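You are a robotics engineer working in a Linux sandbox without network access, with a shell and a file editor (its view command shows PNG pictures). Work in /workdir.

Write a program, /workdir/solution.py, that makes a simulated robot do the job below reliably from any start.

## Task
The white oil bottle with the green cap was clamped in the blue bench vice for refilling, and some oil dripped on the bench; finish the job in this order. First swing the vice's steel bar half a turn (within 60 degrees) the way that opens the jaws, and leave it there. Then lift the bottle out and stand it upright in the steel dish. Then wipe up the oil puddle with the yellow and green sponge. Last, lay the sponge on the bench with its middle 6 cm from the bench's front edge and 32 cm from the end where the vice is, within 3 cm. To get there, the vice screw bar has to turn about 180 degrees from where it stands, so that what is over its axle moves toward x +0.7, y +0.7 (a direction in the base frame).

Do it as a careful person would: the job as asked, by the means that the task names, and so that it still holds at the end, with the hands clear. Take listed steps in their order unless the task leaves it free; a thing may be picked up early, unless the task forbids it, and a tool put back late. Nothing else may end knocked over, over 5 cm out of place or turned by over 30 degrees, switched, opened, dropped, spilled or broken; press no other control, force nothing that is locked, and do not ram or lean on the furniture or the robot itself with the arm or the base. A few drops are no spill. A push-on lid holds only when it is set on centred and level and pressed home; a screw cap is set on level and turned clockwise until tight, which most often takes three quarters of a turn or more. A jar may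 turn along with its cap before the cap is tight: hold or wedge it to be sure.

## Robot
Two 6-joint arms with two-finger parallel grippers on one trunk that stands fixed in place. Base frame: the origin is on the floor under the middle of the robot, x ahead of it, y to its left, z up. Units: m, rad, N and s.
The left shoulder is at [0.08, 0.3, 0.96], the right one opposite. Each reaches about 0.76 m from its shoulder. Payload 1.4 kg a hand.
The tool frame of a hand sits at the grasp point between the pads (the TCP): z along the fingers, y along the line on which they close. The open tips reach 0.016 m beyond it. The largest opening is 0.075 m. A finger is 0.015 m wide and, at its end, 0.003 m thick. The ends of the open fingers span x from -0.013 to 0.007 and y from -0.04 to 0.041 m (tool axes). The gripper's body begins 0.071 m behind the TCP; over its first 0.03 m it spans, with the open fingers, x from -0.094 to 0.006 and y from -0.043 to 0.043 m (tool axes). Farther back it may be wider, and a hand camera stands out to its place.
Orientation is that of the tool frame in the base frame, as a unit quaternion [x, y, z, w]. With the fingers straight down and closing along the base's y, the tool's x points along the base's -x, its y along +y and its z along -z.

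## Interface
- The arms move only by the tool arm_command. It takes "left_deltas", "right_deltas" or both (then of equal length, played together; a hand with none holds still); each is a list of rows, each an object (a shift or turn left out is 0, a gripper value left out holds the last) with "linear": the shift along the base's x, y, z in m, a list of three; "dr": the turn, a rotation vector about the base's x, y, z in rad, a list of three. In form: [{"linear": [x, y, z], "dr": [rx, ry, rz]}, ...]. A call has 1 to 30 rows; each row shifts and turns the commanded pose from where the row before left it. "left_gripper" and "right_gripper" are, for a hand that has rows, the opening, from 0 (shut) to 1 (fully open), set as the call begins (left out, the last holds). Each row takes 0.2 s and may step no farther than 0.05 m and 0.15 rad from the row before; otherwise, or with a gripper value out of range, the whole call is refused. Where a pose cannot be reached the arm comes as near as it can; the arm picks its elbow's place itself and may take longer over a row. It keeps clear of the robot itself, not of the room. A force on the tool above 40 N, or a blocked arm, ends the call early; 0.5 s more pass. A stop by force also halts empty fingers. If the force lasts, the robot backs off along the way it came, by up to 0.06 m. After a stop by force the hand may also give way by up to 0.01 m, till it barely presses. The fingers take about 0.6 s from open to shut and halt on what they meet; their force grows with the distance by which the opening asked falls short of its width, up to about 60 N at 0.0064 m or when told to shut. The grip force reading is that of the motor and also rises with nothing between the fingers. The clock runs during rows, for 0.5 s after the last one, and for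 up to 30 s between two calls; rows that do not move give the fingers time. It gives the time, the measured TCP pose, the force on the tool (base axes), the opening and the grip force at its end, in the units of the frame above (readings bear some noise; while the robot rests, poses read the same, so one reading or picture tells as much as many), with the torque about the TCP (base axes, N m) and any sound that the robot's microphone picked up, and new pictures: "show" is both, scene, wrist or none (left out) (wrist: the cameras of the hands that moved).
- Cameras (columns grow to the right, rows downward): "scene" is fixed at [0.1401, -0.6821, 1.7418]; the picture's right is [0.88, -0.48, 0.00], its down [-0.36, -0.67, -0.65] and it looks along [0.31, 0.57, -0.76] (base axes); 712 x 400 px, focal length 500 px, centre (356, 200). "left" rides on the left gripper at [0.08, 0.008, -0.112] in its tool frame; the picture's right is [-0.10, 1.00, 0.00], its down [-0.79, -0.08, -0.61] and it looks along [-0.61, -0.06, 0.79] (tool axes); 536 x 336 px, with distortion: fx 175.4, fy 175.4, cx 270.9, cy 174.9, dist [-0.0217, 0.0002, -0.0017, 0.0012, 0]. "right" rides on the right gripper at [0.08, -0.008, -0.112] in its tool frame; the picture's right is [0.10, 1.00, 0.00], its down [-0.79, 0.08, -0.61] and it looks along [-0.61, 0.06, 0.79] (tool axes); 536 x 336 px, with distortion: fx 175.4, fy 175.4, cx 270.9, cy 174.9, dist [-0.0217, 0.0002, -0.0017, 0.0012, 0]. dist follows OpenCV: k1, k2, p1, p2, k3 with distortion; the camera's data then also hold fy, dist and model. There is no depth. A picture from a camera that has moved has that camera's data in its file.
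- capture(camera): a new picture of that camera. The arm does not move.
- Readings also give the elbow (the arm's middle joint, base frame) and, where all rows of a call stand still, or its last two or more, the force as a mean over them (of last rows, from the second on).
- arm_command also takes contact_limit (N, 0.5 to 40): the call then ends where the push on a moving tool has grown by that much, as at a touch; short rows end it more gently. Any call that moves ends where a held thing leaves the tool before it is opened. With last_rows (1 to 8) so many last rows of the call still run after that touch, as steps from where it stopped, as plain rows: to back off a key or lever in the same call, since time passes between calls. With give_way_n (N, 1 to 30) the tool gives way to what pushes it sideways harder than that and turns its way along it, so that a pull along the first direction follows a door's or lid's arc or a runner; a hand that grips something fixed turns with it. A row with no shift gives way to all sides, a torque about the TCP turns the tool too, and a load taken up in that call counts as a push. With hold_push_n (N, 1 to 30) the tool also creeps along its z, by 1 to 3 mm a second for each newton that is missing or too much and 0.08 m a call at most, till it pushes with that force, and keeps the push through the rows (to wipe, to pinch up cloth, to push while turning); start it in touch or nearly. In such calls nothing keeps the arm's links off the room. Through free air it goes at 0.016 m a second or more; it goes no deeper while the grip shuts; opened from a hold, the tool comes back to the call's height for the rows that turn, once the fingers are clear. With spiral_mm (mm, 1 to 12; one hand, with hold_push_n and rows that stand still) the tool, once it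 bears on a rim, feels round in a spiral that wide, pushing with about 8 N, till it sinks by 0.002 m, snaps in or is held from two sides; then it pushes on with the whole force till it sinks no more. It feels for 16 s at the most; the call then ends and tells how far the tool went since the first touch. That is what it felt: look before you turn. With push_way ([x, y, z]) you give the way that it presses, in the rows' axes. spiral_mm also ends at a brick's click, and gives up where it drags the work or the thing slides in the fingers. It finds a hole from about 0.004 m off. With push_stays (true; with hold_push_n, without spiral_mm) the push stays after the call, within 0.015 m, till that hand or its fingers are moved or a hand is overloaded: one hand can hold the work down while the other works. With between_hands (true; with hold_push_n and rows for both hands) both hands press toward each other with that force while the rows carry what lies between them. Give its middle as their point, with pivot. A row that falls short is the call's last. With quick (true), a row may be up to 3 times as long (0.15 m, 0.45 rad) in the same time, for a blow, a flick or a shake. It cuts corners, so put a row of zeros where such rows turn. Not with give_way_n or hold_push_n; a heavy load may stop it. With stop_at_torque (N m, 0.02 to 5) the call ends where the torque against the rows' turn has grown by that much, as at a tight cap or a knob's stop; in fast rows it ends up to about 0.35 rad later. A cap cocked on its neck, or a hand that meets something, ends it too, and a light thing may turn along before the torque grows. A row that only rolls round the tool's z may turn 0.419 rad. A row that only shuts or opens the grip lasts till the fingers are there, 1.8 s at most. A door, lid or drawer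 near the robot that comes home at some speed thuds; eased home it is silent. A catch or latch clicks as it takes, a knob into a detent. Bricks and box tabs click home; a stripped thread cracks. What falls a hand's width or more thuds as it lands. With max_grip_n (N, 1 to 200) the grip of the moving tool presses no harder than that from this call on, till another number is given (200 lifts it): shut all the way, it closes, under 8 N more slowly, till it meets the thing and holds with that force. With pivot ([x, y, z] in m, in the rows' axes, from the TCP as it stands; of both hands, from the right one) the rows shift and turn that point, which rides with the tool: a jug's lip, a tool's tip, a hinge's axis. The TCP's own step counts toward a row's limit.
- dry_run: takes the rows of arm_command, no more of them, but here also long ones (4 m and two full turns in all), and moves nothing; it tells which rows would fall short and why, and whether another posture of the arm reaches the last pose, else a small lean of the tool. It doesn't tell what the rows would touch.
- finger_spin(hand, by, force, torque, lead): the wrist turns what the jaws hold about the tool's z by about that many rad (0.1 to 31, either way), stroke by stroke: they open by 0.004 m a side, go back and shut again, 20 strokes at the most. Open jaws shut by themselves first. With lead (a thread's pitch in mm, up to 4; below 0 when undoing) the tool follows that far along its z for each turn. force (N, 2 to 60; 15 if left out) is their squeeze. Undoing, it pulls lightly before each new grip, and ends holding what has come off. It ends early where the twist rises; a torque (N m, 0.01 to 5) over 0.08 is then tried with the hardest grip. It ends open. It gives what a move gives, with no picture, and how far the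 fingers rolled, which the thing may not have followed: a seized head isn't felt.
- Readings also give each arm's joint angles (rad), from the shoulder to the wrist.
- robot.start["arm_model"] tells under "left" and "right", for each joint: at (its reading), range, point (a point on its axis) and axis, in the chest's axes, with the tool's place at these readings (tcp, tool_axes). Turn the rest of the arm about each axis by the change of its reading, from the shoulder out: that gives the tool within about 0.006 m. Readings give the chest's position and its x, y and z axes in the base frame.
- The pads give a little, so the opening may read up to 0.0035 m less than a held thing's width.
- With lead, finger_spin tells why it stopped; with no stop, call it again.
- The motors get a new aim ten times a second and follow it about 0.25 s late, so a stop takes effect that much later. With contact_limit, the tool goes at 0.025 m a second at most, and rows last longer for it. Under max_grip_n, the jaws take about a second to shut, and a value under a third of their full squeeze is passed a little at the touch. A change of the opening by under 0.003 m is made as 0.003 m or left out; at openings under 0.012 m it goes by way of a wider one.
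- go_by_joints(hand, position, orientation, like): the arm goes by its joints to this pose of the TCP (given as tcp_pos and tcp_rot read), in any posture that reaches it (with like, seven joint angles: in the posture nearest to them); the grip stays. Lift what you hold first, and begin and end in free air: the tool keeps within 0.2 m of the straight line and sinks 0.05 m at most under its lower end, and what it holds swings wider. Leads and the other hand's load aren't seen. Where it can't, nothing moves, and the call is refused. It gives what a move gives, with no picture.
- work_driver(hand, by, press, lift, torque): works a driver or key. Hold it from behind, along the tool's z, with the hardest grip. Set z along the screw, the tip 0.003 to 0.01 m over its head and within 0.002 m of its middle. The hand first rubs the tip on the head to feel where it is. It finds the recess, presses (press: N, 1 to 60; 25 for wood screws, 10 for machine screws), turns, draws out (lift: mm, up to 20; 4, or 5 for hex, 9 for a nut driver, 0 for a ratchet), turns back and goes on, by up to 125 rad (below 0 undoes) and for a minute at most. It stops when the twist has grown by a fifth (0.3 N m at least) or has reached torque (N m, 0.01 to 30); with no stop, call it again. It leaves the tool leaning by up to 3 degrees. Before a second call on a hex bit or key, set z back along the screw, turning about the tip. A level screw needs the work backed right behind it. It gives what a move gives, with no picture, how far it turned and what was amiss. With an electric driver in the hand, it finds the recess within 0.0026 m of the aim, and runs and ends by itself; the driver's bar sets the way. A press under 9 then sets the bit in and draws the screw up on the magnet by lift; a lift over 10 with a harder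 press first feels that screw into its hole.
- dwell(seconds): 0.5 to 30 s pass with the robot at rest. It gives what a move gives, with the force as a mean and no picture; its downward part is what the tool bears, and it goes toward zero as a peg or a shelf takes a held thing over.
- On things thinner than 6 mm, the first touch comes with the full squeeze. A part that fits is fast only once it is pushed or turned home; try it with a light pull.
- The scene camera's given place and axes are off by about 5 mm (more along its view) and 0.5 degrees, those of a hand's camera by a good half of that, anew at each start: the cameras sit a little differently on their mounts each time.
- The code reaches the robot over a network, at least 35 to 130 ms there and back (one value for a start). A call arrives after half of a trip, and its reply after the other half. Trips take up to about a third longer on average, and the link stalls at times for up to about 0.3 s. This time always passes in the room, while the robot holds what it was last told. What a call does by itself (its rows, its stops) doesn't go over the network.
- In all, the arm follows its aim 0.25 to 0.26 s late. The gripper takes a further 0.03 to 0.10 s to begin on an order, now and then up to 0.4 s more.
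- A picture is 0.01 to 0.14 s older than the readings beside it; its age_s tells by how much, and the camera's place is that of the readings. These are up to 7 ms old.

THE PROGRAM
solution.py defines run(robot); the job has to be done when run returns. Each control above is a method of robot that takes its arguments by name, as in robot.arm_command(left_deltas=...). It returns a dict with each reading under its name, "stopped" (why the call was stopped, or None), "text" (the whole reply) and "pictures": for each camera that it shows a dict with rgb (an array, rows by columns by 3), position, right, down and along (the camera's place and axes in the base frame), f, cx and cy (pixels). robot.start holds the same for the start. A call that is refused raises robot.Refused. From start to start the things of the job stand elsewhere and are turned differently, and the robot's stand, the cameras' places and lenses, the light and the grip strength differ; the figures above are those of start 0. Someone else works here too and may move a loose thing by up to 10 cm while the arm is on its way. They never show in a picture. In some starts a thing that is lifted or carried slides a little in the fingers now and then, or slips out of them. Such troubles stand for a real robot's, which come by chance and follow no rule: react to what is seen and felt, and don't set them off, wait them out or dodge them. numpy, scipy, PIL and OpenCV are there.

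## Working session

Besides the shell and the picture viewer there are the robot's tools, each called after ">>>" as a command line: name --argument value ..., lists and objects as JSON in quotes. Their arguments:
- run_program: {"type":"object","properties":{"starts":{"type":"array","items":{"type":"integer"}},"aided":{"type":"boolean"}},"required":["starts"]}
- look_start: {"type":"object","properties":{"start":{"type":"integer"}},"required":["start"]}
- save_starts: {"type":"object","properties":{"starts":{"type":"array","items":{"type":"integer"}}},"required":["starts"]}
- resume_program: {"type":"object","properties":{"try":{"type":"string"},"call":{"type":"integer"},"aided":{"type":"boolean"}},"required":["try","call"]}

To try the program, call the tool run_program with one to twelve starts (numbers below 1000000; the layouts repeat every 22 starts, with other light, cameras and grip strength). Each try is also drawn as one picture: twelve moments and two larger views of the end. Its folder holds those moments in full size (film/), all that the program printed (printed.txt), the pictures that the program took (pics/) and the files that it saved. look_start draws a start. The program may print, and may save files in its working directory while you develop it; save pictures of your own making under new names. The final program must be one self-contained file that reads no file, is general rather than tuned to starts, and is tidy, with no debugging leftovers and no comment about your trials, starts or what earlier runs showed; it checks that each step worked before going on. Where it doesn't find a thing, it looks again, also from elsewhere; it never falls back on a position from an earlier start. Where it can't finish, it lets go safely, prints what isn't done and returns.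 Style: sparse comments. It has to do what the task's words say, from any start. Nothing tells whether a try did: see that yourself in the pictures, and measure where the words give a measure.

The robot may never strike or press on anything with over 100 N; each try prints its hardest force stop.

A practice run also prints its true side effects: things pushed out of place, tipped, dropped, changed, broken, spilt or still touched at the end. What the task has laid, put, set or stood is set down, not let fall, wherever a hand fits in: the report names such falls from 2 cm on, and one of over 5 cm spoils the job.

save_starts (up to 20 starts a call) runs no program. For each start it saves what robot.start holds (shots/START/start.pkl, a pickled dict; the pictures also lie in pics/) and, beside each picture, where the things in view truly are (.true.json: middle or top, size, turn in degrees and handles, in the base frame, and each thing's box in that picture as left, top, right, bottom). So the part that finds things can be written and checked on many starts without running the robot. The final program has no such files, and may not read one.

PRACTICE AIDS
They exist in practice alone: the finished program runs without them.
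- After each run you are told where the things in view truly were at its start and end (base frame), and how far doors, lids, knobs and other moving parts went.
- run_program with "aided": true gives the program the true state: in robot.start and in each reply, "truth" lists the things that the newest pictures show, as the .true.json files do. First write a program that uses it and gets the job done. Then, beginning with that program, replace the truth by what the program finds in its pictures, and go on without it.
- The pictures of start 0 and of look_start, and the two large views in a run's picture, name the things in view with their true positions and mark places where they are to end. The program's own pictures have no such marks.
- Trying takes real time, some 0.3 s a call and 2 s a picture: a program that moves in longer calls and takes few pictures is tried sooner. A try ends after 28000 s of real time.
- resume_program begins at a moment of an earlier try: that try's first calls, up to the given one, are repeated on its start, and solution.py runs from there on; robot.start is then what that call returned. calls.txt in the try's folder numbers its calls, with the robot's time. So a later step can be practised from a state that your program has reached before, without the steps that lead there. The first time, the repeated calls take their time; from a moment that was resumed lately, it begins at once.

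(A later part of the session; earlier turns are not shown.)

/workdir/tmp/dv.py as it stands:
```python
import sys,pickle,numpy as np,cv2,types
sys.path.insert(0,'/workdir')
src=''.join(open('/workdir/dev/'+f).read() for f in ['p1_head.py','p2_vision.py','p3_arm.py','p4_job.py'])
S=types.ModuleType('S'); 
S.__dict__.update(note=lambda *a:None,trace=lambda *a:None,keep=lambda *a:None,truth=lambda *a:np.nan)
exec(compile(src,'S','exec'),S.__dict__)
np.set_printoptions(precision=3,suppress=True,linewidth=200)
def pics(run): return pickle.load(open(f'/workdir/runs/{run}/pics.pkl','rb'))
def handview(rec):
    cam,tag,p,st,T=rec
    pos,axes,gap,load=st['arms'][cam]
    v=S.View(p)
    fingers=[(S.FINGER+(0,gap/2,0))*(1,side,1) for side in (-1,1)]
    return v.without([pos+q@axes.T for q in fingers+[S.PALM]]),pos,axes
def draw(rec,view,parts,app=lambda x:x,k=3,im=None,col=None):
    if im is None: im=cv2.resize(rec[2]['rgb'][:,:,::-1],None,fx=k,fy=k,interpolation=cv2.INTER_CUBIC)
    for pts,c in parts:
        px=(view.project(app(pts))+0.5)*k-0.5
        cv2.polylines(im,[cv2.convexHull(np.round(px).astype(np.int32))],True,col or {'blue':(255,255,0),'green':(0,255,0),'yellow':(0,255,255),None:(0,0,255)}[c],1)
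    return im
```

>>> run_program --starts '[81,82,83,84,86,87,88,89,91,99,107,112]'

```text
start 81: the program ran to its end; ended at 216 s after 162 calls; force stops 0; side effects: none; picture: runs/037_start81/film.png
truly, at the start (base frame, m): vice screw bar middle [0.622, 0.113, 0.926], turned to 2880.0 degrees (shut 0.0, open 200.0); silicone oil bottle middle [0.693, 0.049, 1.004], turned -135.0 degrees; steel parts dish middle [0.625, -0.315, 0.901], turned -127.0 degrees; sponge middle [0.489, -0.235, 0.896]; side bench top top [0.402, -0.713, 0.88], turned -135.0 degrees; ink pad middle [0.3, -0.512, 0.888], turned -135.0 degrees; battery charger middle [0.544, -0.502, 0.904], turned -135.0 degrees; rubber stamp middle [0.191, -0.601, 0.919], turned -135.0 degrees; spare battery pack middle [0.559, -0.516, 0.927], turned -135.0 degrees; vice jaw middle [0.675, 0.06, 0.95], slid to 0.048 (shut 0.0, open 0.08); left side bench drawer middle [0.658, -0.343, 0.741], slid to 0.0 (shut 0.0, open 0.385); parts scale tare button middle [0.325, -0.685, 0.899], slid to -0.0 (shut 0.0, open 0.002); parts scale middle [0.424, -0.707, 0.889], turned -135.0 degrees; lid middle [0.693, 0.049, 1.061], turned -135.0 degrees
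truly, at the end (base frame, m): vice screw bar middle [0.62, 0.115, 0.926], turned to 3045.6 degrees (shut 0.0, open 200.0); silicone oil bottle middle [0.627, -0.31, 0.955], turned -151.0 degrees; steel parts dish middle [0.625, -0.315, 0.901], turned -127.0 degrees; sponge middle [0.611, -0.153, 0.896]; side bench top top [0.402, -0.713, 0.88], turned -135.0 degrees; ink pad middle [0.3, -0.512, 0.888], turned -135.0 degrees; lid middle [0.627, -0.31, 1.012], turned -151.0 degrees; battery charger middle [0.544, -0.502, 0.904], turned -135.0 degrees; spare battery pack middle [0.559, -0.516, 0.927], turned -135.0 degrees; rubber stamp middle [0.191, -0.601, 0.919], turned -135.0 degrees; parts scale tare button middle [0.325, -0.685, 0.899], slid to -0.0 (shut 0.0, open 0.002); parts scale middle [0.424, -0.707, 0.889], turned -135.0 degrees
truly, parts that move: vice screw bar turns from 0 (shut) to 200 (open) degrees: 2880 at the start, 2880 to 3045.6 on the way, 3045.6 at the end; vice jaw slides from 0 (shut) to 80 (open) mm: 48 at the start, 48 to 50.8 on the way, 50.8 at the end; left side bench drawer slides from 0 (shut) to 385 (open) mm: 0 at the start, 0 to 0 on the way, 0 at the end; parts scale tare button slides from 0 (shut) to 2 (open) mm: -0 at the start, -0 to -0 on the way, -0 at the end; top right small parts cabinet drawer slides from 0 (shut) to 125 (open) mm: 0 at the start, 0 to 0 on the way, 0 at the end; second right small parts cabinet drawer slides from 0 (shut) to 125 (open) mm: 0 at the start, 0 to 0 on the way, 0 at the end; third right small parts cabinet drawer slides from 0 (shut) to 125 (open) mm: 0 at the start, 0 to 0 on the way, 0 at the end; top third small parts cabinet drawer slides from 0 (shut) to 125 (open) mm: 0 at the start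, 0 to 0 on the way, 0 at the end

start 82: the program ran to its end; ended at 205 s after 160 calls; force stops 0; side effects: none; picture: runs/037_start82/film.png
truly, at the start (base frame, m): vice screw bar middle [0.587, 0.007, 0.926], turned to 2880.0 degrees (shut 0.0, open 200.0); silicone oil bottle middle [0.658, -0.057, 1.004], turned -135.0 degrees; steel parts dish middle [0.595, -0.396, 0.901], turned -127.0 degrees; sponge middle [0.43, -0.454, 0.896]; battery charger middle [0.509, -0.608, 0.904], turned -135.0 degrees; left side bench drawer middle [0.623, -0.449, 0.741], slid to 0.0 (shut 0.0, open 0.385); spare battery pack middle [0.523, -0.622, 0.927], turned -135.0 degrees; vice jaw middle [0.64, -0.046, 0.95], slid to 0.048 (shut 0.0, open 0.08)
truly, at the end (base frame, m): vice screw bar middle [0.585, 0.009, 0.926], turned to 3047.7 degrees (shut 0.0, open 200.0); silicone oil bottle middle [0.6, -0.394, 0.955], turned -168.0 degrees; steel parts dish middle [0.595, -0.396, 0.901], turned -127.0 degrees; sponge middle [0.577, -0.252, 0.896]; lid middle [0.6, -0.394, 1.012], turned -168.0 degrees; vice jaw middle [0.638, -0.044, 0.95], slid to 0.0508 (shut 0.0, open 0.08); ink pad middle [0.265, -0.619, 0.888], turned -135.0 degrees; battery charger middle [0.509, -0.608, 0.904], turned -135.0 degrees
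truly, parts that move: vice screw bar turns from 0 (shut) to 200 (open) degrees: 2880 at the start, 2880 to 3047.7 on the way, 3047.7 at the end; left side bench drawer slides from 0 (shut) to 385 (open) mm: 0 at the start, 0 to 0 on the way, 0 at the end; vice jaw slides from 0 (shut) to 80 (open) mm: 48 at the start, 48 to 50.8 on the way, 50.8 at the end; second right small parts cabinet drawer slides from 0 (shut) to 125 (open) mm: 0 at the start, 0 to 0 on the way, 0 at the end; top right small parts cabinet drawer slides from 0 (shut) to 125 (open) mm: 0 at the start, 0 to 0 on the way, 0 at the end; third right small parts cabinet drawer slides from 0 (shut) to 125 (open) mm: 0 at the start, 0 to 0 on the way, 0 at the end; second third small parts cabinet drawer slides from 0 (shut) to 125 (open) mm: 0 at the start, 0 to 0 on the way, 0 at the end; top third small parts cabinet drawer slides from 0 (shut) to 125 (open) mm: 0 at the start, 0 to 0 on the way, 0 at the end

start 83: the program ran to its end; ended at 199 s after 160 calls; force stops 0; side effects: none; picture: runs/037_start83/film.png
truly, at the start (base frame, m): vice screw bar middle [0.587, 0.078, 0.926], turned to 2880.0 degrees (shut 0.0, open 200.0); silicone oil bottle middle [0.658, 0.014, 1.004], turned -135.0 degrees; steel parts dish middle [0.604, -0.337, 0.901], turned 30.0 degrees; sponge middle [0.466, -0.25, 0.896]; side bench top top [0.366, -0.748, 0.88], turned -135.0 degrees; ink pad middle [0.265, -0.548, 0.888], turned -135.0 degrees; battery charger middle [0.509, -0.537, 0.904], turned -135.0 degrees; spare battery pack middle [0.523, -0.552, 0.927], turned -135.0 degrees; left side bench drawer middle [0.623, -0.379, 0.741], slid to 0.0 (shut 0.0, open 0.385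); rubber stamp middle [0.156, -0.636, 0.919], turned -135.0 degrees; vice jaw middle [0.64, 0.025, 0.95], slid to 0.048 (shut 0.0, open 0.08); lid middle [0.658, 0.014, 1.061], turned -135.0 degrees
truly, at the end (base frame, m): vice screw bar middle [0.585, 0.08, 0.926], turned to 3050.2 degrees (shut 0.0, open 200.0); silicone oil bottle middle [0.607, -0.332, 0.955], turned -168.0 degrees; steel parts dish middle [0.604, -0.337, 0.901], turned 31.0 degrees; sponge middle [0.582, -0.185, 0.896]; side bench top top [0.366, -0.748, 0.88], turned -135.0 degrees; ink pad middle [0.265, -0.548, 0.888], turned -135.0 degrees; lid middle [0.607, -0.332, 1.012], turned -168.0 degrees; battery charger middle [0.509, -0.537, 0.904], turned -135.0 degrees; spare battery pack middle [0.523, -0.552, 0.927], turned -135.0 degrees; rubber stamp middle [0.156, -0.636, 0.919], turned -135.0 degrees; parts scale tare button middle [0.289, -0.721, 0.899], slid to -0.0 (shut 0.0, open 0.002); parts scale middle [0.389, -0.742, 0.889], turned -135.0 degrees
truly, parts that move: vice screw bar turns from 0 (shut) to 200 (open) degrees: 2880 at the start, 2880 to 3050.2 on the way, 3050.2 at the end; left side bench drawer slides from 0 (shut) to 385 (open) mm: 0 at the start, 0 to 0 on the way, 0 at the end; vice jaw slides from 0 (shut) to 80 (open) mm: 48 at the start, 48 to 50.8 on the way, 50.8 at the end; second right small parts cabinet drawer slides from 0 (shut) to 125 (open) mm: 0 at the start, 0 to 0 on the way, 0 at the end; top right small parts cabinet drawer slides from 0 (shut) to 125 (open) mm: 0 at the start, 0 to 0 on the way, 0 at the end; third right small parts cabinet drawer slides from 0 (shut) to 125 (open) mm: 0 at the start, 0 to 0 on the way, 0 at the end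; second third small parts cabinet drawer slides from 0 (shut) to 125 (open) mm: 0 at the start, 0 to 0 on the way, 0 at the end; top third small parts cabinet drawer slides from 0 (shut) to 125 (open) mm: 0 at the start, 0 to 0 on the way, 0 at the end

start 84: the program ran to its end; ended at 220 s after 162 calls; force stops 0; side effects: none; picture: runs/037_start84/film.png
truly, at the start (base frame, m): vice screw bar middle [0.622, 0.043, 0.926], turned to 2880.0 degrees (shut 0.0, open 200.0); silicone oil bottle middle [0.693, -0.021, 1.004], turned -135.0 degrees; steel parts dish middle [0.637, -0.378, 0.901], turned 122.0 degrees; sponge middle [0.429, -0.373, 0.896]; side bench top top [0.402, -0.783, 0.88], turned -135.0 degrees; ink pad middle [0.3, -0.583, 0.888], turned -135.0 degrees; battery charger middle [0.544, -0.573, 0.904], turned -135.0 degrees; spare battery pack middle [0.559, -0.587, 0.927], turned -135.0 degrees; rubber stamp middle [0.191, -0.672, 0.919], turned -135.0 degrees; left side bench drawer middle [0.658, -0.414, 0.741], slid to 0.0 (shut 0.0, open 0.385); vice jaw middle [0.675, -0.01, 0.95], slid to 0.048 (shut 0.0, open 0.08)
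truly, at the end (base frame, m): vice screw bar middle [0.62, 0.044, 0.926], turned to 3044.9 degrees (shut 0.0, open 200.0); silicone oil bottle middle [0.641, -0.37, 0.955], turned -167.0 degrees; steel parts dish middle [0.637, -0.378, 0.901], turned 122.0 degrees; sponge middle [0.611, -0.227, 0.896]; side bench top top [0.402, -0.783, 0.88], turned -135.0 degrees; ink pad middle [0.3, -0.583, 0.888], turned -135.0 degrees; lid middle [0.641, -0.37, 1.012], turned -167.0 degrees; battery charger middle [0.544, -0.573, 0.904], turned -135.0 degrees; spare battery pack middle [0.559, -0.587, 0.927], turned -135.0 degrees; rubber stamp middle [0.191, -0.672, 0.919], turned -135.0 degrees; parts scale tare button middle [0.325, -0.756, 0.899], slid to -0.0 (shut 0.0, open 0.002)
truly, parts that move: vice screw bar turns from 0 (shut) to 200 (open) degrees: 2880 at the start, 2880 to 3044.9 on the way, 3044.9 at the end; left side bench drawer slides from 0 (shut) to 385 (open) mm: 0 at the start, 0 to 0 on the way, 0 at the end; vice jaw slides from 0 (shut) to 80 (open) mm: 48 at the start, 48 to 50.7 on the way, 50.7 at the end; top right small parts cabinet drawer slides from 0 (shut) to 125 (open) mm: 0 at the start, 0 to 0 on the way, 0 at the end; second right small parts cabinet drawer slides from 0 (shut) to 125 (open) mm: 0 at the start, 0 to 0 on the way, 0 at the end; third right small parts cabinet drawer slides from 0 (shut) to 125 (open) mm: 0 at the start, 0 to 0 on the way, 0 at the end; top third small parts cabinet drawer slides from 0 (shut) to 125 (open) mm: 0 at the start, 0 to 0 on the way, 0 at the end; second third small parts cabinet drawer slides from 0 (shut) to 125 (open) mm: 0 at the start, 0 to 0 on the way, 0 at the end

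start 86: the program ran to its end; ended at 205 s after 161 calls; force stops 0; side effects: none; picture: runs/037_start86/film.png
truly, at the start (base frame, m): vice screw bar middle [0.622, 0.043, 0.926], turned to 2880.0 degrees (shut 0.0, open 200.0); silicone oil bottle middle [0.693, -0.021, 1.004], turned -135.0 degrees; steel parts dish middle [0.622, -0.368, 0.901], turned -135.0 degrees; sponge middle [0.426, -0.39, 0.896]; ink pad middle [0.3, -0.583, 0.888], turned -135.0 degrees; battery charger middle [0.544, -0.573, 0.904], turned -135.0 degrees; spare battery pack middle [0.559, -0.587, 0.927], turned -135.0 degrees; left side bench drawer middle [0.658, -0.414, 0.741], slid to 0.0 (shut 0.0, open 0.385); vice jaw middle [0.675, -0.01, 0.95], slid to 0.048 (shut 0.0, open 0.08)
truly, at the end (base frame, m): vice screw bar middle [0.62, 0.045, 0.926], turned to 3049.6 degrees (shut 0.0, open 200.0); silicone oil bottle middle [0.627, -0.357, 0.955], turned -166.0 degrees; steel parts dish middle [0.622, -0.368, 0.901], turned -135.0 degrees; sponge middle [0.612, -0.226, 0.896]; lid middle [0.627, -0.357, 1.012], turned -166.0 degrees; ink pad middle [0.3, -0.583, 0.888], turned -135.0 degrees; battery charger middle [0.544, -0.573, 0.904], turned -135.0 degrees; spare battery pack middle [0.559, -0.587, 0.927], turned -135.0 degrees; vice jaw middle [0.673, -0.008, 0.95], slid to 0.0508 (shut 0.0, open 0.08)
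truly, parts that move: vice screw bar turns from 0 (shut) to 200 (open) degrees: 2880 at the start, 2880 to 3049.6 on the way, 3049.6 at the end; left side bench drawer slides from 0 (shut) to 385 (open) mm: 0 at the start, 0 to 0 on the way, 0 at the end; vice jaw slides from 0 (shut) to 80 (open) mm: 48 at the start, 48 to 50.8 on the way, 50.8 at the end; second right small parts cabinet drawer slides from 0 (shut) to 125 (open) mm: 0 at the start, 0 to 0 on the way, 0 at the end; top right small parts cabinet drawer slides from 0 (shut) to 125 (open) mm: 0 at the start, 0 to 0 on the way, 0 at the end; third right small parts cabinet drawer slides from 0 (shut) to 125 (open) mm: 0 at the start, 0 to 0 on the way, 0 at the end; second third small parts cabinet drawer slides from 0 (shut) to 125 (open) mm: 0 at the start, 0 to 0 on the way, 0 at the end; top third small parts cabinet drawer slides from 0 (shut) to 125 (open) mm: 0 at the start, 0 to 0 on the way, 0 at the end

start 87: the program ran to its end; ended at 208 s after 155 calls; force stops 0; side effects: none; picture: runs/037_start87/film.png
truly, at the start (base frame, m): vice screw bar middle [0.622, 0.113, 0.926], turned to 2880.0 degrees (shut 0.0, open 200.0); silicone oil bottle middle [0.693, 0.049, 1.004], turned -135.0 degrees; steel parts dish middle [0.635, -0.298, 0.901], turned 141.0 degrees; sponge middle [0.472, -0.351, 0.896]; side bench top top [0.402, -0.713, 0.88], turned -135.0 degrees; ink pad middle [0.3, -0.512, 0.888], turned -135.0 degrees; battery charger middle [0.544, -0.502, 0.904], turned -135.0 degrees; rubber stamp middle [0.191, -0.601, 0.919], turned -135.0 degrees; spare battery pack middle [0.559, -0.516, 0.927], turned -135.0 degrees; vice jaw middle [0.675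, 0.06, 0.95], slid to 0.048 (shut 0.0, open 0.08); left side bench drawer middle [0.658, -0.343, 0.741], slid to 0.0 (shut 0.0, open 0.385); parts scale tare button middle [0.325, -0.685, 0.899], slid to -0.0 (shut 0.0, open 0.002); parts scale middle [0.424, -0.707, 0.889], turned -135.0 degrees; lid middle [0.693, 0.049, 1.061], turned -135.0 degrees
truly, at the end (base frame, m): vice screw bar middle [0.62, 0.115, 0.926], turned to 3047.2 degrees (shut 0.0, open 200.0); silicone oil bottle middle [0.638, -0.296, 0.955], turned -179.0 degrees; steel parts dish middle [0.635, -0.298, 0.901], turned 141.0 degrees; sponge middle [0.615, -0.159, 0.896]; side bench top top [0.402, -0.713, 0.88], turned -135.0 degrees; ink pad middle [0.3, -0.512, 0.888], turned -135.0 degrees; battery charger middle [0.544, -0.502, 0.904], turned -135.0 degrees; spare battery pack middle [0.559, -0.516, 0.927], turned -135.0 degrees; rubber stamp middle [0.191, -0.601, 0.919], turned -135.0 degrees; lid middle [0.638, -0.296, 1.012], turned -179.0 degrees; parts scale tare button middle [0.325, -0.685, 0.899], slid to -0.0 (shut 0.0, open 0.002); parts scale middle [0.424, -0.707, 0.889], turned -135.0 degrees
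truly, parts that move: vice screw bar turns from 0 (shut) to 200 (open) degrees: 2880 at the start, 2880 to 3047.2 on the way, 3047.2 at the end; vice jaw slides from 0 (shut) to 80 (open) mm: 48 at the start, 48 to 50.8 on the way, 50.8 at the end; left side bench drawer slides from 0 (shut) to 385 (open) mm: 0 at the start, 0 to 0 on the way, 0 at the end; parts scale tare button slides from 0 (shut) to 2 (open) mm: -0 at the start, -0 to -0 on the way, -0 at the end; second right small parts cabinet drawer slides from 0 (shut) to 125 (open) mm: 0 at the start, 0 to 0 on the way, 0 at the end; top right small parts cabinet drawer slides from 0 (shut) to 125 (open) mm: 0 at the start, 0 to 0 on the way, 0 at the end; third right small parts cabinet drawer slides from 0 (shut) to 125 (open) mm: 0 at the start, 0 to 0 on the way, 0 at the end; second third small parts cabinet drawer slides from 0 (shut) to 125 (open) mm: 0 at the start, 0 to 0 on the way, 0 at the end

start 88: the program ran to its end; ended at 211 s after 153 calls; force stops 0; side effects: none; picture: runs/037_start88/film.png
truly, at the start (base frame, m): vice screw bar middle [0.587, 0.078, 0.926], turned to 2880.0 degrees (shut 0.0, open 200.0); silicone oil bottle middle [0.658, 0.014, 1.004], turned -135.0 degrees; steel parts dish middle [0.587, -0.332, 0.901], turned -135.0 degrees; sponge middle [0.433, -0.385, 0.896]; ink pad middle [0.265, -0.548, 0.888], turned -135.0 degrees; battery charger middle [0.509, -0.537, 0.904], turned -135.0 degrees; spare battery pack middle [0.523, -0.552, 0.927], turned -135.0 degrees; left side bench drawer middle [0.623, -0.379, 0.741], slid to 0.0 (shut 0.0, open 0.385); vice jaw middle [0.64, 0.025, 0.95], slid to 0.048 (shut 0.0, open 0.08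); lid middle [0.658, 0.014, 1.061], turned -135.0 degrees
truly, at the end (base frame, m): vice screw bar middle [0.585, 0.08, 0.926], turned to 3046.3 degrees (shut 0.0, open 200.0); silicone oil bottle middle [0.587, -0.336, 0.955], turned 178.0 degrees; steel parts dish middle [0.587, -0.332, 0.901], turned -135.0 degrees; sponge middle [0.578, -0.182, 0.896]; side bench top top [0.366, -0.748, 0.88], turned -135.0 degrees; rubber stamp middle [0.156, -0.636, 0.919], turned -135.0 degrees; ink pad middle [0.265, -0.548, 0.888], turned -135.0 degrees; parts scale tare button middle [0.289, -0.721, 0.899], slid to -0.0 (shut 0.0, open 0.002); motor test switch middle [0.092, -0.87, 0.951], turned to 0.0 degrees (shut 0.0, open 60.0); parts scale middle [0.389, -0.742, 0.889], turned -135.0 degrees; spare battery pack middle [0.523, -0.552, 0.927], turned -135.0 degrees; battery charger middle [0.509, -0.537, 0.904], turned -135.0 degrees; motor test stand cord middle [0.265, -0.921, 0.889]
truly, parts that move: vice screw bar turns from 0 (shut) to 200 (open) degrees: 2880 at the start, 2880 to 3046.3 on the way, 3046.3 at the end; left side bench drawer slides from 0 (shut) to 385 (open) mm: 0 at the start, 0 to 0 on the way, 0 at the end; vice jaw slides from 0 (shut) to 80 (open) mm: 48 at the start, 48 to 50.8 on the way, 50.8 at the end; top right small parts cabinet drawer slides from 0 (shut) to 125 (open) mm: 0 at the start, 0 to 0 on the way, 0 at the end; second right small parts cabinet drawer slides from 0 (shut) to 125 (open) mm: 0 at the start, 0 to 0 on the way, 0 at the end; third right small parts cabinet drawer slides from 0 (shut) to 125 (open) mm: 0 at the start, 0 to 0 on the way, 0 at the end; top third small parts cabinet drawer slides from 0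 (shut) to 125 (open) mm: 0 at the start, 0 to 0 on the way, 0 at the end; second third small parts cabinet drawer slides from 0 (shut) to 125 (open) mm: 0 at the start, 0 to 0 on the way, 0 at the end

start 89: the program ran to its end; ended at 202 s after 157 calls; force stops 0; side effects: none; picture: runs/037_start89/film.png
truly, at the start (base frame, m): vice screw bar middle [0.622, 0.043, 0.926], turned to 2880.0 degrees (shut 0.0, open 200.0); silicone oil bottle middle [0.693, -0.021, 1.004], turned -135.0 degrees; steel parts dish middle [0.622, -0.368, 0.901], turned -135.0 degrees; sponge middle [0.448, -0.339, 0.896]; side bench top top [0.402, -0.783, 0.88], turned -135.0 degrees; ink pad middle [0.3, -0.583, 0.888], turned -135.0 degrees; battery charger middle [0.544, -0.573, 0.904], turned -135.0 degrees; spare battery pack middle [0.559, -0.587, 0.927], turned -135.0 degrees; rubber stamp middle [0.191, -0.672, 0.919], turned -135.0 degrees; left side bench drawer middle [0.658, -0.414, 0.741], slid to 0.0 (shut 0.0, open 0.385); vice jaw middle [0.675, -0.01, 0.95], slid to 0.048 (shut 0.0, open 0.08)
truly, at the end (base frame, m): vice screw bar middle [0.62, 0.045, 0.926], turned to 3047.1 degrees (shut 0.0, open 200.0); silicone oil bottle middle [0.624, -0.372, 0.955], turned -166.0 degrees; steel parts dish middle [0.622, -0.368, 0.901], turned -135.0 degrees; sponge middle [0.612, -0.222, 0.896]; side bench top top [0.402, -0.783, 0.88], turned -135.0 degrees; ink pad middle [0.3, -0.583, 0.888], turned -135.0 degrees; lid middle [0.624, -0.372, 1.012], turned -166.0 degrees; battery charger middle [0.544, -0.573, 0.904], turned -135.0 degrees; spare battery pack middle [0.559, -0.587, 0.927], turned -135.0 degrees; rubber stamp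 middle [0.191, -0.672, 0.919], turned -135.0 degrees; parts scale tare button middle [0.325, -0.756, 0.899], slid to -0.0 (shut 0.0, open 0.002)
truly, parts that move: vice screw bar turns from 0 (shut) to 200 (open) degrees: 2880 at the start, 2880 to 3047.1 on the way, 3047.1 at the end; left side bench drawer slides from 0 (shut) to 385 (open) mm: 0 at the start, 0 to 0 on the way, 0 at the end; vice jaw slides from 0 (shut) to 80 (open) mm: 48 at the start, 48 to 50.8 on the way, 50.8 at the end; second right small parts cabinet drawer slides from 0 (shut) to 125 (open) mm: 0 at the start, 0 to 0 on the way, 0 at the end; top right small parts cabinet drawer slides from 0 (shut) to 125 (open) mm: 0 at the start, 0 to 0 on the way, 0 at the end; third right small parts cabinet drawer slides from 0 (shut) to 125 (open) mm: 0 at the start, 0 to 0 on the way, 0 at the end; bottom right small parts cabinet drawer slides from 0 (shut) to 125 (open) mm: 0 at the start, 0 to 0 on the way, 0 at the end; bottom third small parts cabinet drawer slides from 0 (shut) to 125 (open) mm: 0 at the start, 0 to 0 on the way, 0 at the end

start 91: the program ran to its end; ended at 245 s after 173 calls; force stops 0; side effects: none; picture: runs/037_start91/film.png
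truly, at the start (base frame, m): vice screw bar middle [0.551, 0.043, 0.926], turned to 2880.0 degrees (shut 0.0, open 200.0); silicone oil bottle middle [0.621, -0.029, 1.004], turned -32.0 degrees; steel parts dish middle [0.554, -0.387, 0.901], turned -57.0 degrees; sponge middle [0.424, -0.292, 0.896]; battery charger middle [0.474, -0.573, 0.904], turned -135.0 degrees; left side bench drawer middle [0.587, -0.414, 0.741], slid to 0.0 (shut 0.0, open 0.385); spare battery pack middle [0.488, -0.587, 0.927], turned -135.0 degrees; vice jaw middle [0.604, -0.01, 0.95], slid to 0.048 (shut 0.0, open 0.08); lid middle [0.621, -0.029, 1.061], turned -32.0 degrees
truly, at the end (base frame, m): vice screw bar middle [0.549, 0.045, 0.926], turned to 3052.8 degrees (shut 0.0, open 200.0); silicone oil bottle middle [0.556, -0.379, 0.955], turned -68.0 degrees; steel parts dish middle [0.554, -0.387, 0.901], turned -57.0 degrees; sponge middle [0.544, -0.215, 0.896]; side bench top top [0.331, -0.783, 0.88], turned -135.0 degrees; rubber stamp middle [0.12, -0.672, 0.919], turned -135.0 degrees; ink pad middle [0.23, -0.583, 0.888], turned -135.0 degrees; parts scale tare button middle [0.254, -0.756, 0.899], slid to -0.0 (shut 0.0, open 0.002); motor test switch middle [0.057, -0.905, 0.951], turned to 0.0 degrees (shut 0.0, open 60.0); parts scale middle [0.354, -0.778, 0.889], turned -135.0 degrees
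truly, parts that move: vice screw bar turns from 0 (shut) to 200 (open) degrees: 2880 at the start, 2880 to 3052.8 on the way, 3052.8 at the end; left side bench drawer slides from 0 (shut) to 385 (open) mm: 0 at the start, 0 to 0 on the way, 0 at the end; vice jaw slides from 0 (shut) to 80 (open) mm: 48 at the start, 48 to 50.9 on the way, 50.9 at the end; motor test switch turns from 0 (shut) to 60 (open) degrees: 0 at the start, 0 to 0 on the way, 0 at the end; top right small parts cabinet drawer slides from 0 (shut) to 125 (open) mm: 0 at the start, 0 to 0 on the way, 0 at the end; second right small parts cabinet drawer slides from 0 (shut) to 125 (open) mm: 0 at the start, 0 to 0 on the way, 0 at the end; third right small parts cabinet drawer slides from 0 (shut) to 125 (open) mm: 0 at the start, 0 to 0 on the way, 0 at the end; top third small parts cabinet drawer slides from 0 (shut) to 125 (open) mm: 0 at the start, 0 to 0 on the way, 0 at the end

start 99: the program ran to its end; ended at 201 s after 155 calls; force stops 0; side effects: none; picture: runs/037_start99/film.png
truly, at the start (base frame, m): vice screw bar middle [0.657, 0.078, 0.926], turned to 2880.0 degrees (shut 0.0, open 200.0); silicone oil bottle middle [0.729, 0.014, 1.004], turned -135.0 degrees; steel parts dish middle [0.658, -0.332, 0.901], turned -135.0 degrees; sponge middle [0.503, -0.309, 0.896]; side bench top top [0.437, -0.748, 0.88], turned -135.0 degrees; ink pad middle [0.336, -0.548, 0.888], turned -135.0 degrees; rubber stamp middle [0.226, -0.636, 0.919], turned -135.0 degrees; battery charger middle [0.58, -0.537, 0.904], turned -135.0 degrees; spare battery pack middle [0.594, -0.552, 0.927], turned -135.0 degrees; left side bench drawer middle [0.693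, -0.379, 0.741], slid to 0.0 (shut 0.0, open 0.385); vice jaw middle [0.71, 0.025, 0.95], slid to 0.048 (shut 0.0, open 0.08)
truly, at the end (base frame, m): vice screw bar middle [0.656, 0.08, 0.926], turned to 3047.9 degrees (shut 0.0, open 200.0); silicone oil bottle middle [0.657, -0.338, 0.955], turned -133.0 degrees; steel parts dish middle [0.658, -0.332, 0.901], turned -135.0 degrees; sponge middle [0.651, -0.174, 0.896]; side bench top top [0.437, -0.748, 0.88], turned -135.0 degrees; ink pad middle [0.336, -0.548, 0.888], turned -135.0 degrees; rubber stamp middle [0.226, -0.636, 0.919], turned -135.0 degrees; lid middle [0.657, -0.338, 1.012], turned -133.0 degrees; battery charger middle [0.58, -0.537, 0.904], turned -135.0 degrees; spare battery pack middle [0.594, -0.552, 0.927], turned -135.0 degrees; parts scale tare button middle [0.36, -0.721, 0.899], slid to -0.0 (shut 0.0, open 0.002); parts scale middle [0.46, -0.742, 0.889], turned -135.0 degrees
truly, parts that move: vice screw bar turns from 0 (shut) to 200 (open) degrees: 2880 at the start, 2880 to 3047.9 on the way, 3047.9 at the end; left side bench drawer slides from 0 (shut) to 385 (open) mm: 0 at the start, 0 to 0 on the way, 0 at the end; vice jaw slides from 0 (shut) to 80 (open) mm: 48 at the start, 48 to 50.8 on the way, 50.8 at the end; second right small parts cabinet drawer slides from 0 (shut) to 125 (open) mm: 0 at the start, 0 to 0 on the way, 0 at the end; top right small parts cabinet drawer slides from 0 (shut) to 125 (open) mm: 0 at the start, 0 to 0 on the way, 0 at the end; third right small parts cabinet drawer slides from 0 (shut) to 125 (open) mm: 0 at the start, 0 to 0 on the way, 0 at the end; second third small parts cabinet drawer slides from 0 (shut) to 125 (open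) mm: 0 at the start, 0 to 0 on the way, 0 at the end; bottom right small parts cabinet drawer slides from 0 (shut) to 125 (open) mm: 0 at the start, 0 to 0 on the way, 0 at the end

start 107: the simulator could not run this start; take another

start 112: the program ran to its end; ended at 206 s after 164 calls; force stops 0; side effects: none; picture: runs/037_start112/film.png
truly, at the start (base frame, m): vice screw bar middle [0.36, 0.17, 0.926], turned to 2880.0 degrees (shut 0.0, open 200.0); silicone oil bottle middle [0.455, 0.175, 1.004], turned -90.0 degrees; steel parts dish middle [0.67, -0.122, 0.901], turned -177.0 degrees; sponge middle [0.546, -0.263, 0.896]; vice jaw middle [0.435, 0.17, 0.95], slid to 0.048 (shut 0.0, open 0.08); lid middle [0.455, 0.175, 1.061], turned -90.0 degrees; ink pad middle [0.575, -0.5, 0.888], turned -90.0 degrees; battery charger middle [0.74, -0.32, 0.904], turned -90.0 degrees; spare battery pack middle [0.76, -0.32, 0.927], turned -90.0 degrees; rubber stamp middle [0.56, -0.64, 0.919], turned -90.0 degrees; left side bench drawer middle [0.708, -0.127, 0.741], slid to 0.0 (shut 0.0, open 0.385); parts scale tare button middle [0.714, -0.605, 0.899], slid to -0.0 (shut 0.0, open 0.002)
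truly, at the end (base frame, m): vice screw bar middle [0.357, 0.17, 0.926], turned to 3055.6 degrees (shut 0.0, open 200.0); silicone oil bottle middle [0.668, -0.117, 0.955], turned -144.0 degrees; steel parts dish middle [0.67, -0.122, 0.901], turned -177.0 degrees; sponge middle [0.538, -0.021, 0.896]; side bench top top [0.788, -0.57, 0.88], turned -90.0 degrees; vice jaw middle [0.432, 0.17, 0.95], slid to 0.0509 (shut 0.0, open 0.08); ink pad middle [0.575, -0.5, 0.888], turned -90.0 degrees; rubber stamp middle [0.56, -0.64, 0.919], turned -90.0 degrees; lid middle [0.668, -0.117, 1.012], turned -144.0 degrees
truly, parts that move: vice screw bar turns from 0 (shut) to 200 (open) degrees: 2880 at the start, 2880 to 3055.6 on the way, 3055.6 at the end; vice jaw slides from 0 (shut) to 80 (open) mm: 48 at the start, 48 to 50.9 on the way, 50.9 at the end; left side bench drawer slides from 0 (shut) to 385 (open) mm: 0 at the start, 0 to 0 on the way, 0 at the end; parts scale tare button slides from 0 (shut) to 2 (open) mm: -0 at the start, -0 to -0 on the way, -0 at the end; top right small parts cabinet drawer slides from 0 (shut) to 125 (open) mm: 0 at the start, 0 to 0 on the way, 0 at the end; second right small parts cabinet drawer slides from 0 (shut) to 125 (open) mm: 0 at the start, 0 to 0 on the way, 0 at the end; third right small parts cabinet drawer slides from 0 (shut) to 125 (open) mm: 0 at the start, 0 to 0 on the way, 0 at the end; top third small parts cabinet drawer slides from 0 (shut) to 125 (open) mm: 0 at the start, 0 to 0 on the way, 0 at the end
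```

```bash
cd /workdir; for d in runs/037_*; do echo "$d: $(cat $d/printed.txt 2>/dev/null | head -3) | $(ls $d/pics 2>/dev/null | grep png | tail -11 | sed 's/.png//' | tr '\n' ' ')"; done; cat runs/037_start81/pics/$(ls runs/037_start81/pics | grep json | tail -1) | head -c 600; cat tmp/oilpics.py
```

```text
runs/037_start112:  | 115_scene 116_scene 117_scene 118_scene 121_right 125_scene 129_right 136_right 169_scene 172_left 190_scene 
runs/037_start81:  | 112_scene 113_scene 114_scene 117_right 121_scene 125_right 129_right 137_right 167_scene 170_right 191_scene 
runs/037_start82:  | 110_scene 111_scene 112_scene 115_right 119_scene 123_right 129_right 158_scene 161_scene 164_right 183_scene 
runs/037_start83:  | 109_scene 110_scene 111_scene 114_right 118_scene 122_right 129_right 132_right 162_scene 165_right 187_scene 
runs/037_start84:  | 114_scene 115_scene 116_scene 117_scene 120_right 124_scene 128_right 137_right 168_scene 171_right 192_scene 
runs/037_start86:  | 108_scene 109_scene 112_right 116_scene 120_right 129_right 134_right 162_scene 165_scene 168_right 185_scene 
runs/037_start87:  | 109_scene 110_scene 111_scene 114_right 118_scene 122_right 124_right 129_right 158_scene 161_right 182_scene 
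runs/037_start88:  | 106_scene 107_scene 110_right 114_scene 118_right 120_right 123_right 152_scene 155_scene 158_left 177_scene 
runs/037_start89:  | 109_scene 110_scene 111_scene 114_right 118_scene 122_right 124_right 129_right 158_scene 161_right 182_scene 
runs/037_start91:  | 114_scene 115_scene 118_right 122_scene 128_right 134_right 143_right 171_scene 174_scene 178_right 200_scene 
runs/037_start99:  | 108_scene 109_scene 110_scene 113_right 117_scene 121_right 127_right 130_right 159_scene 162_right 179_scene 
{"position": [1.086, 0.0832, 1.6804], "right": [-0.2688, 0.9632, 0.0], "down": [0.6823, 0.1904, -0.7059], "along": [-0.6799, -0.1898, -0.7084], "f": 549.5, "cx": 356.0, "cy": 200.0, "age_s": 0.088}import sys,glob,os
from dv import *
from t16 import job_view
ims=[]
for d in sorted(glob.glob('/workdir/runs/'+sys.argv[1]+'*')):
    P=pics(os.path.basename(d))
    H=[p for p in P if p[0]!='scene' and p[1].startswith('views')]
    row=[]
    for rec in (H[0],H[-1]):
        im=rec[2]['rgb'][::-1,::-1,::-1].copy(); cv2.putText(im,os.path.basename(d)+' '+rec[0]+' '+rec[1],(5,20),0,0.6,(0,255,255),2); row.append(im[:,70:466])
    ims.append(np.hstack(row))
if len(ims)%2: ims.append(ims[0]*0)
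cv2.imwrite('v.png',np.vstack([np.hstack(ims[i:i+2]) for i in range(0,len(ims),2)]))
```

```bash
cd /workdir; cat > tmp/oilfinal.py <<'EOF'
import sys,glob,os,cv2,numpy as np
ims=[]
for d in sorted(glob.glob('/workdir/runs/'+sys.argv[1]+'*')):
    f=sorted(glob.glob(d+'/pics/*.png'),key=lambda p:int(os.path.basename(p).split('_')[0]))
    hand=['scene' not in os.path.basename(p) for p in f]
    # lone hand pictures between scene pictures are look-outs
    lone=[i for i in range(1,len(f)-1) if hand[i] and not hand[i-1] and not hand[i+1]]
    after=lone[-1]; before=lone[-2]
    row=[]
    for i in (before,after):
        im=cv2.imread(f[i])[::-1,::-1][40:,90:446].copy()
        cv2.putText(im,os.path.basename(d)[4:]+' '+os.path.basename(f[i])[:-4],(5,20),0,0.6,(0,255,255),2); row.append(im)
    ims.append(np.hstack(row))
if len(ims)%2: ims.append(ims[0]*0)
cv2.imwrite('/workdir/tmp/v.png',np.vstack([np.hstack(ims[i:i+2]) for i in range(0,len(ims),2)]))
EOF
python3 tmp/oilfinal.py 037
```

```text
(no output)
```

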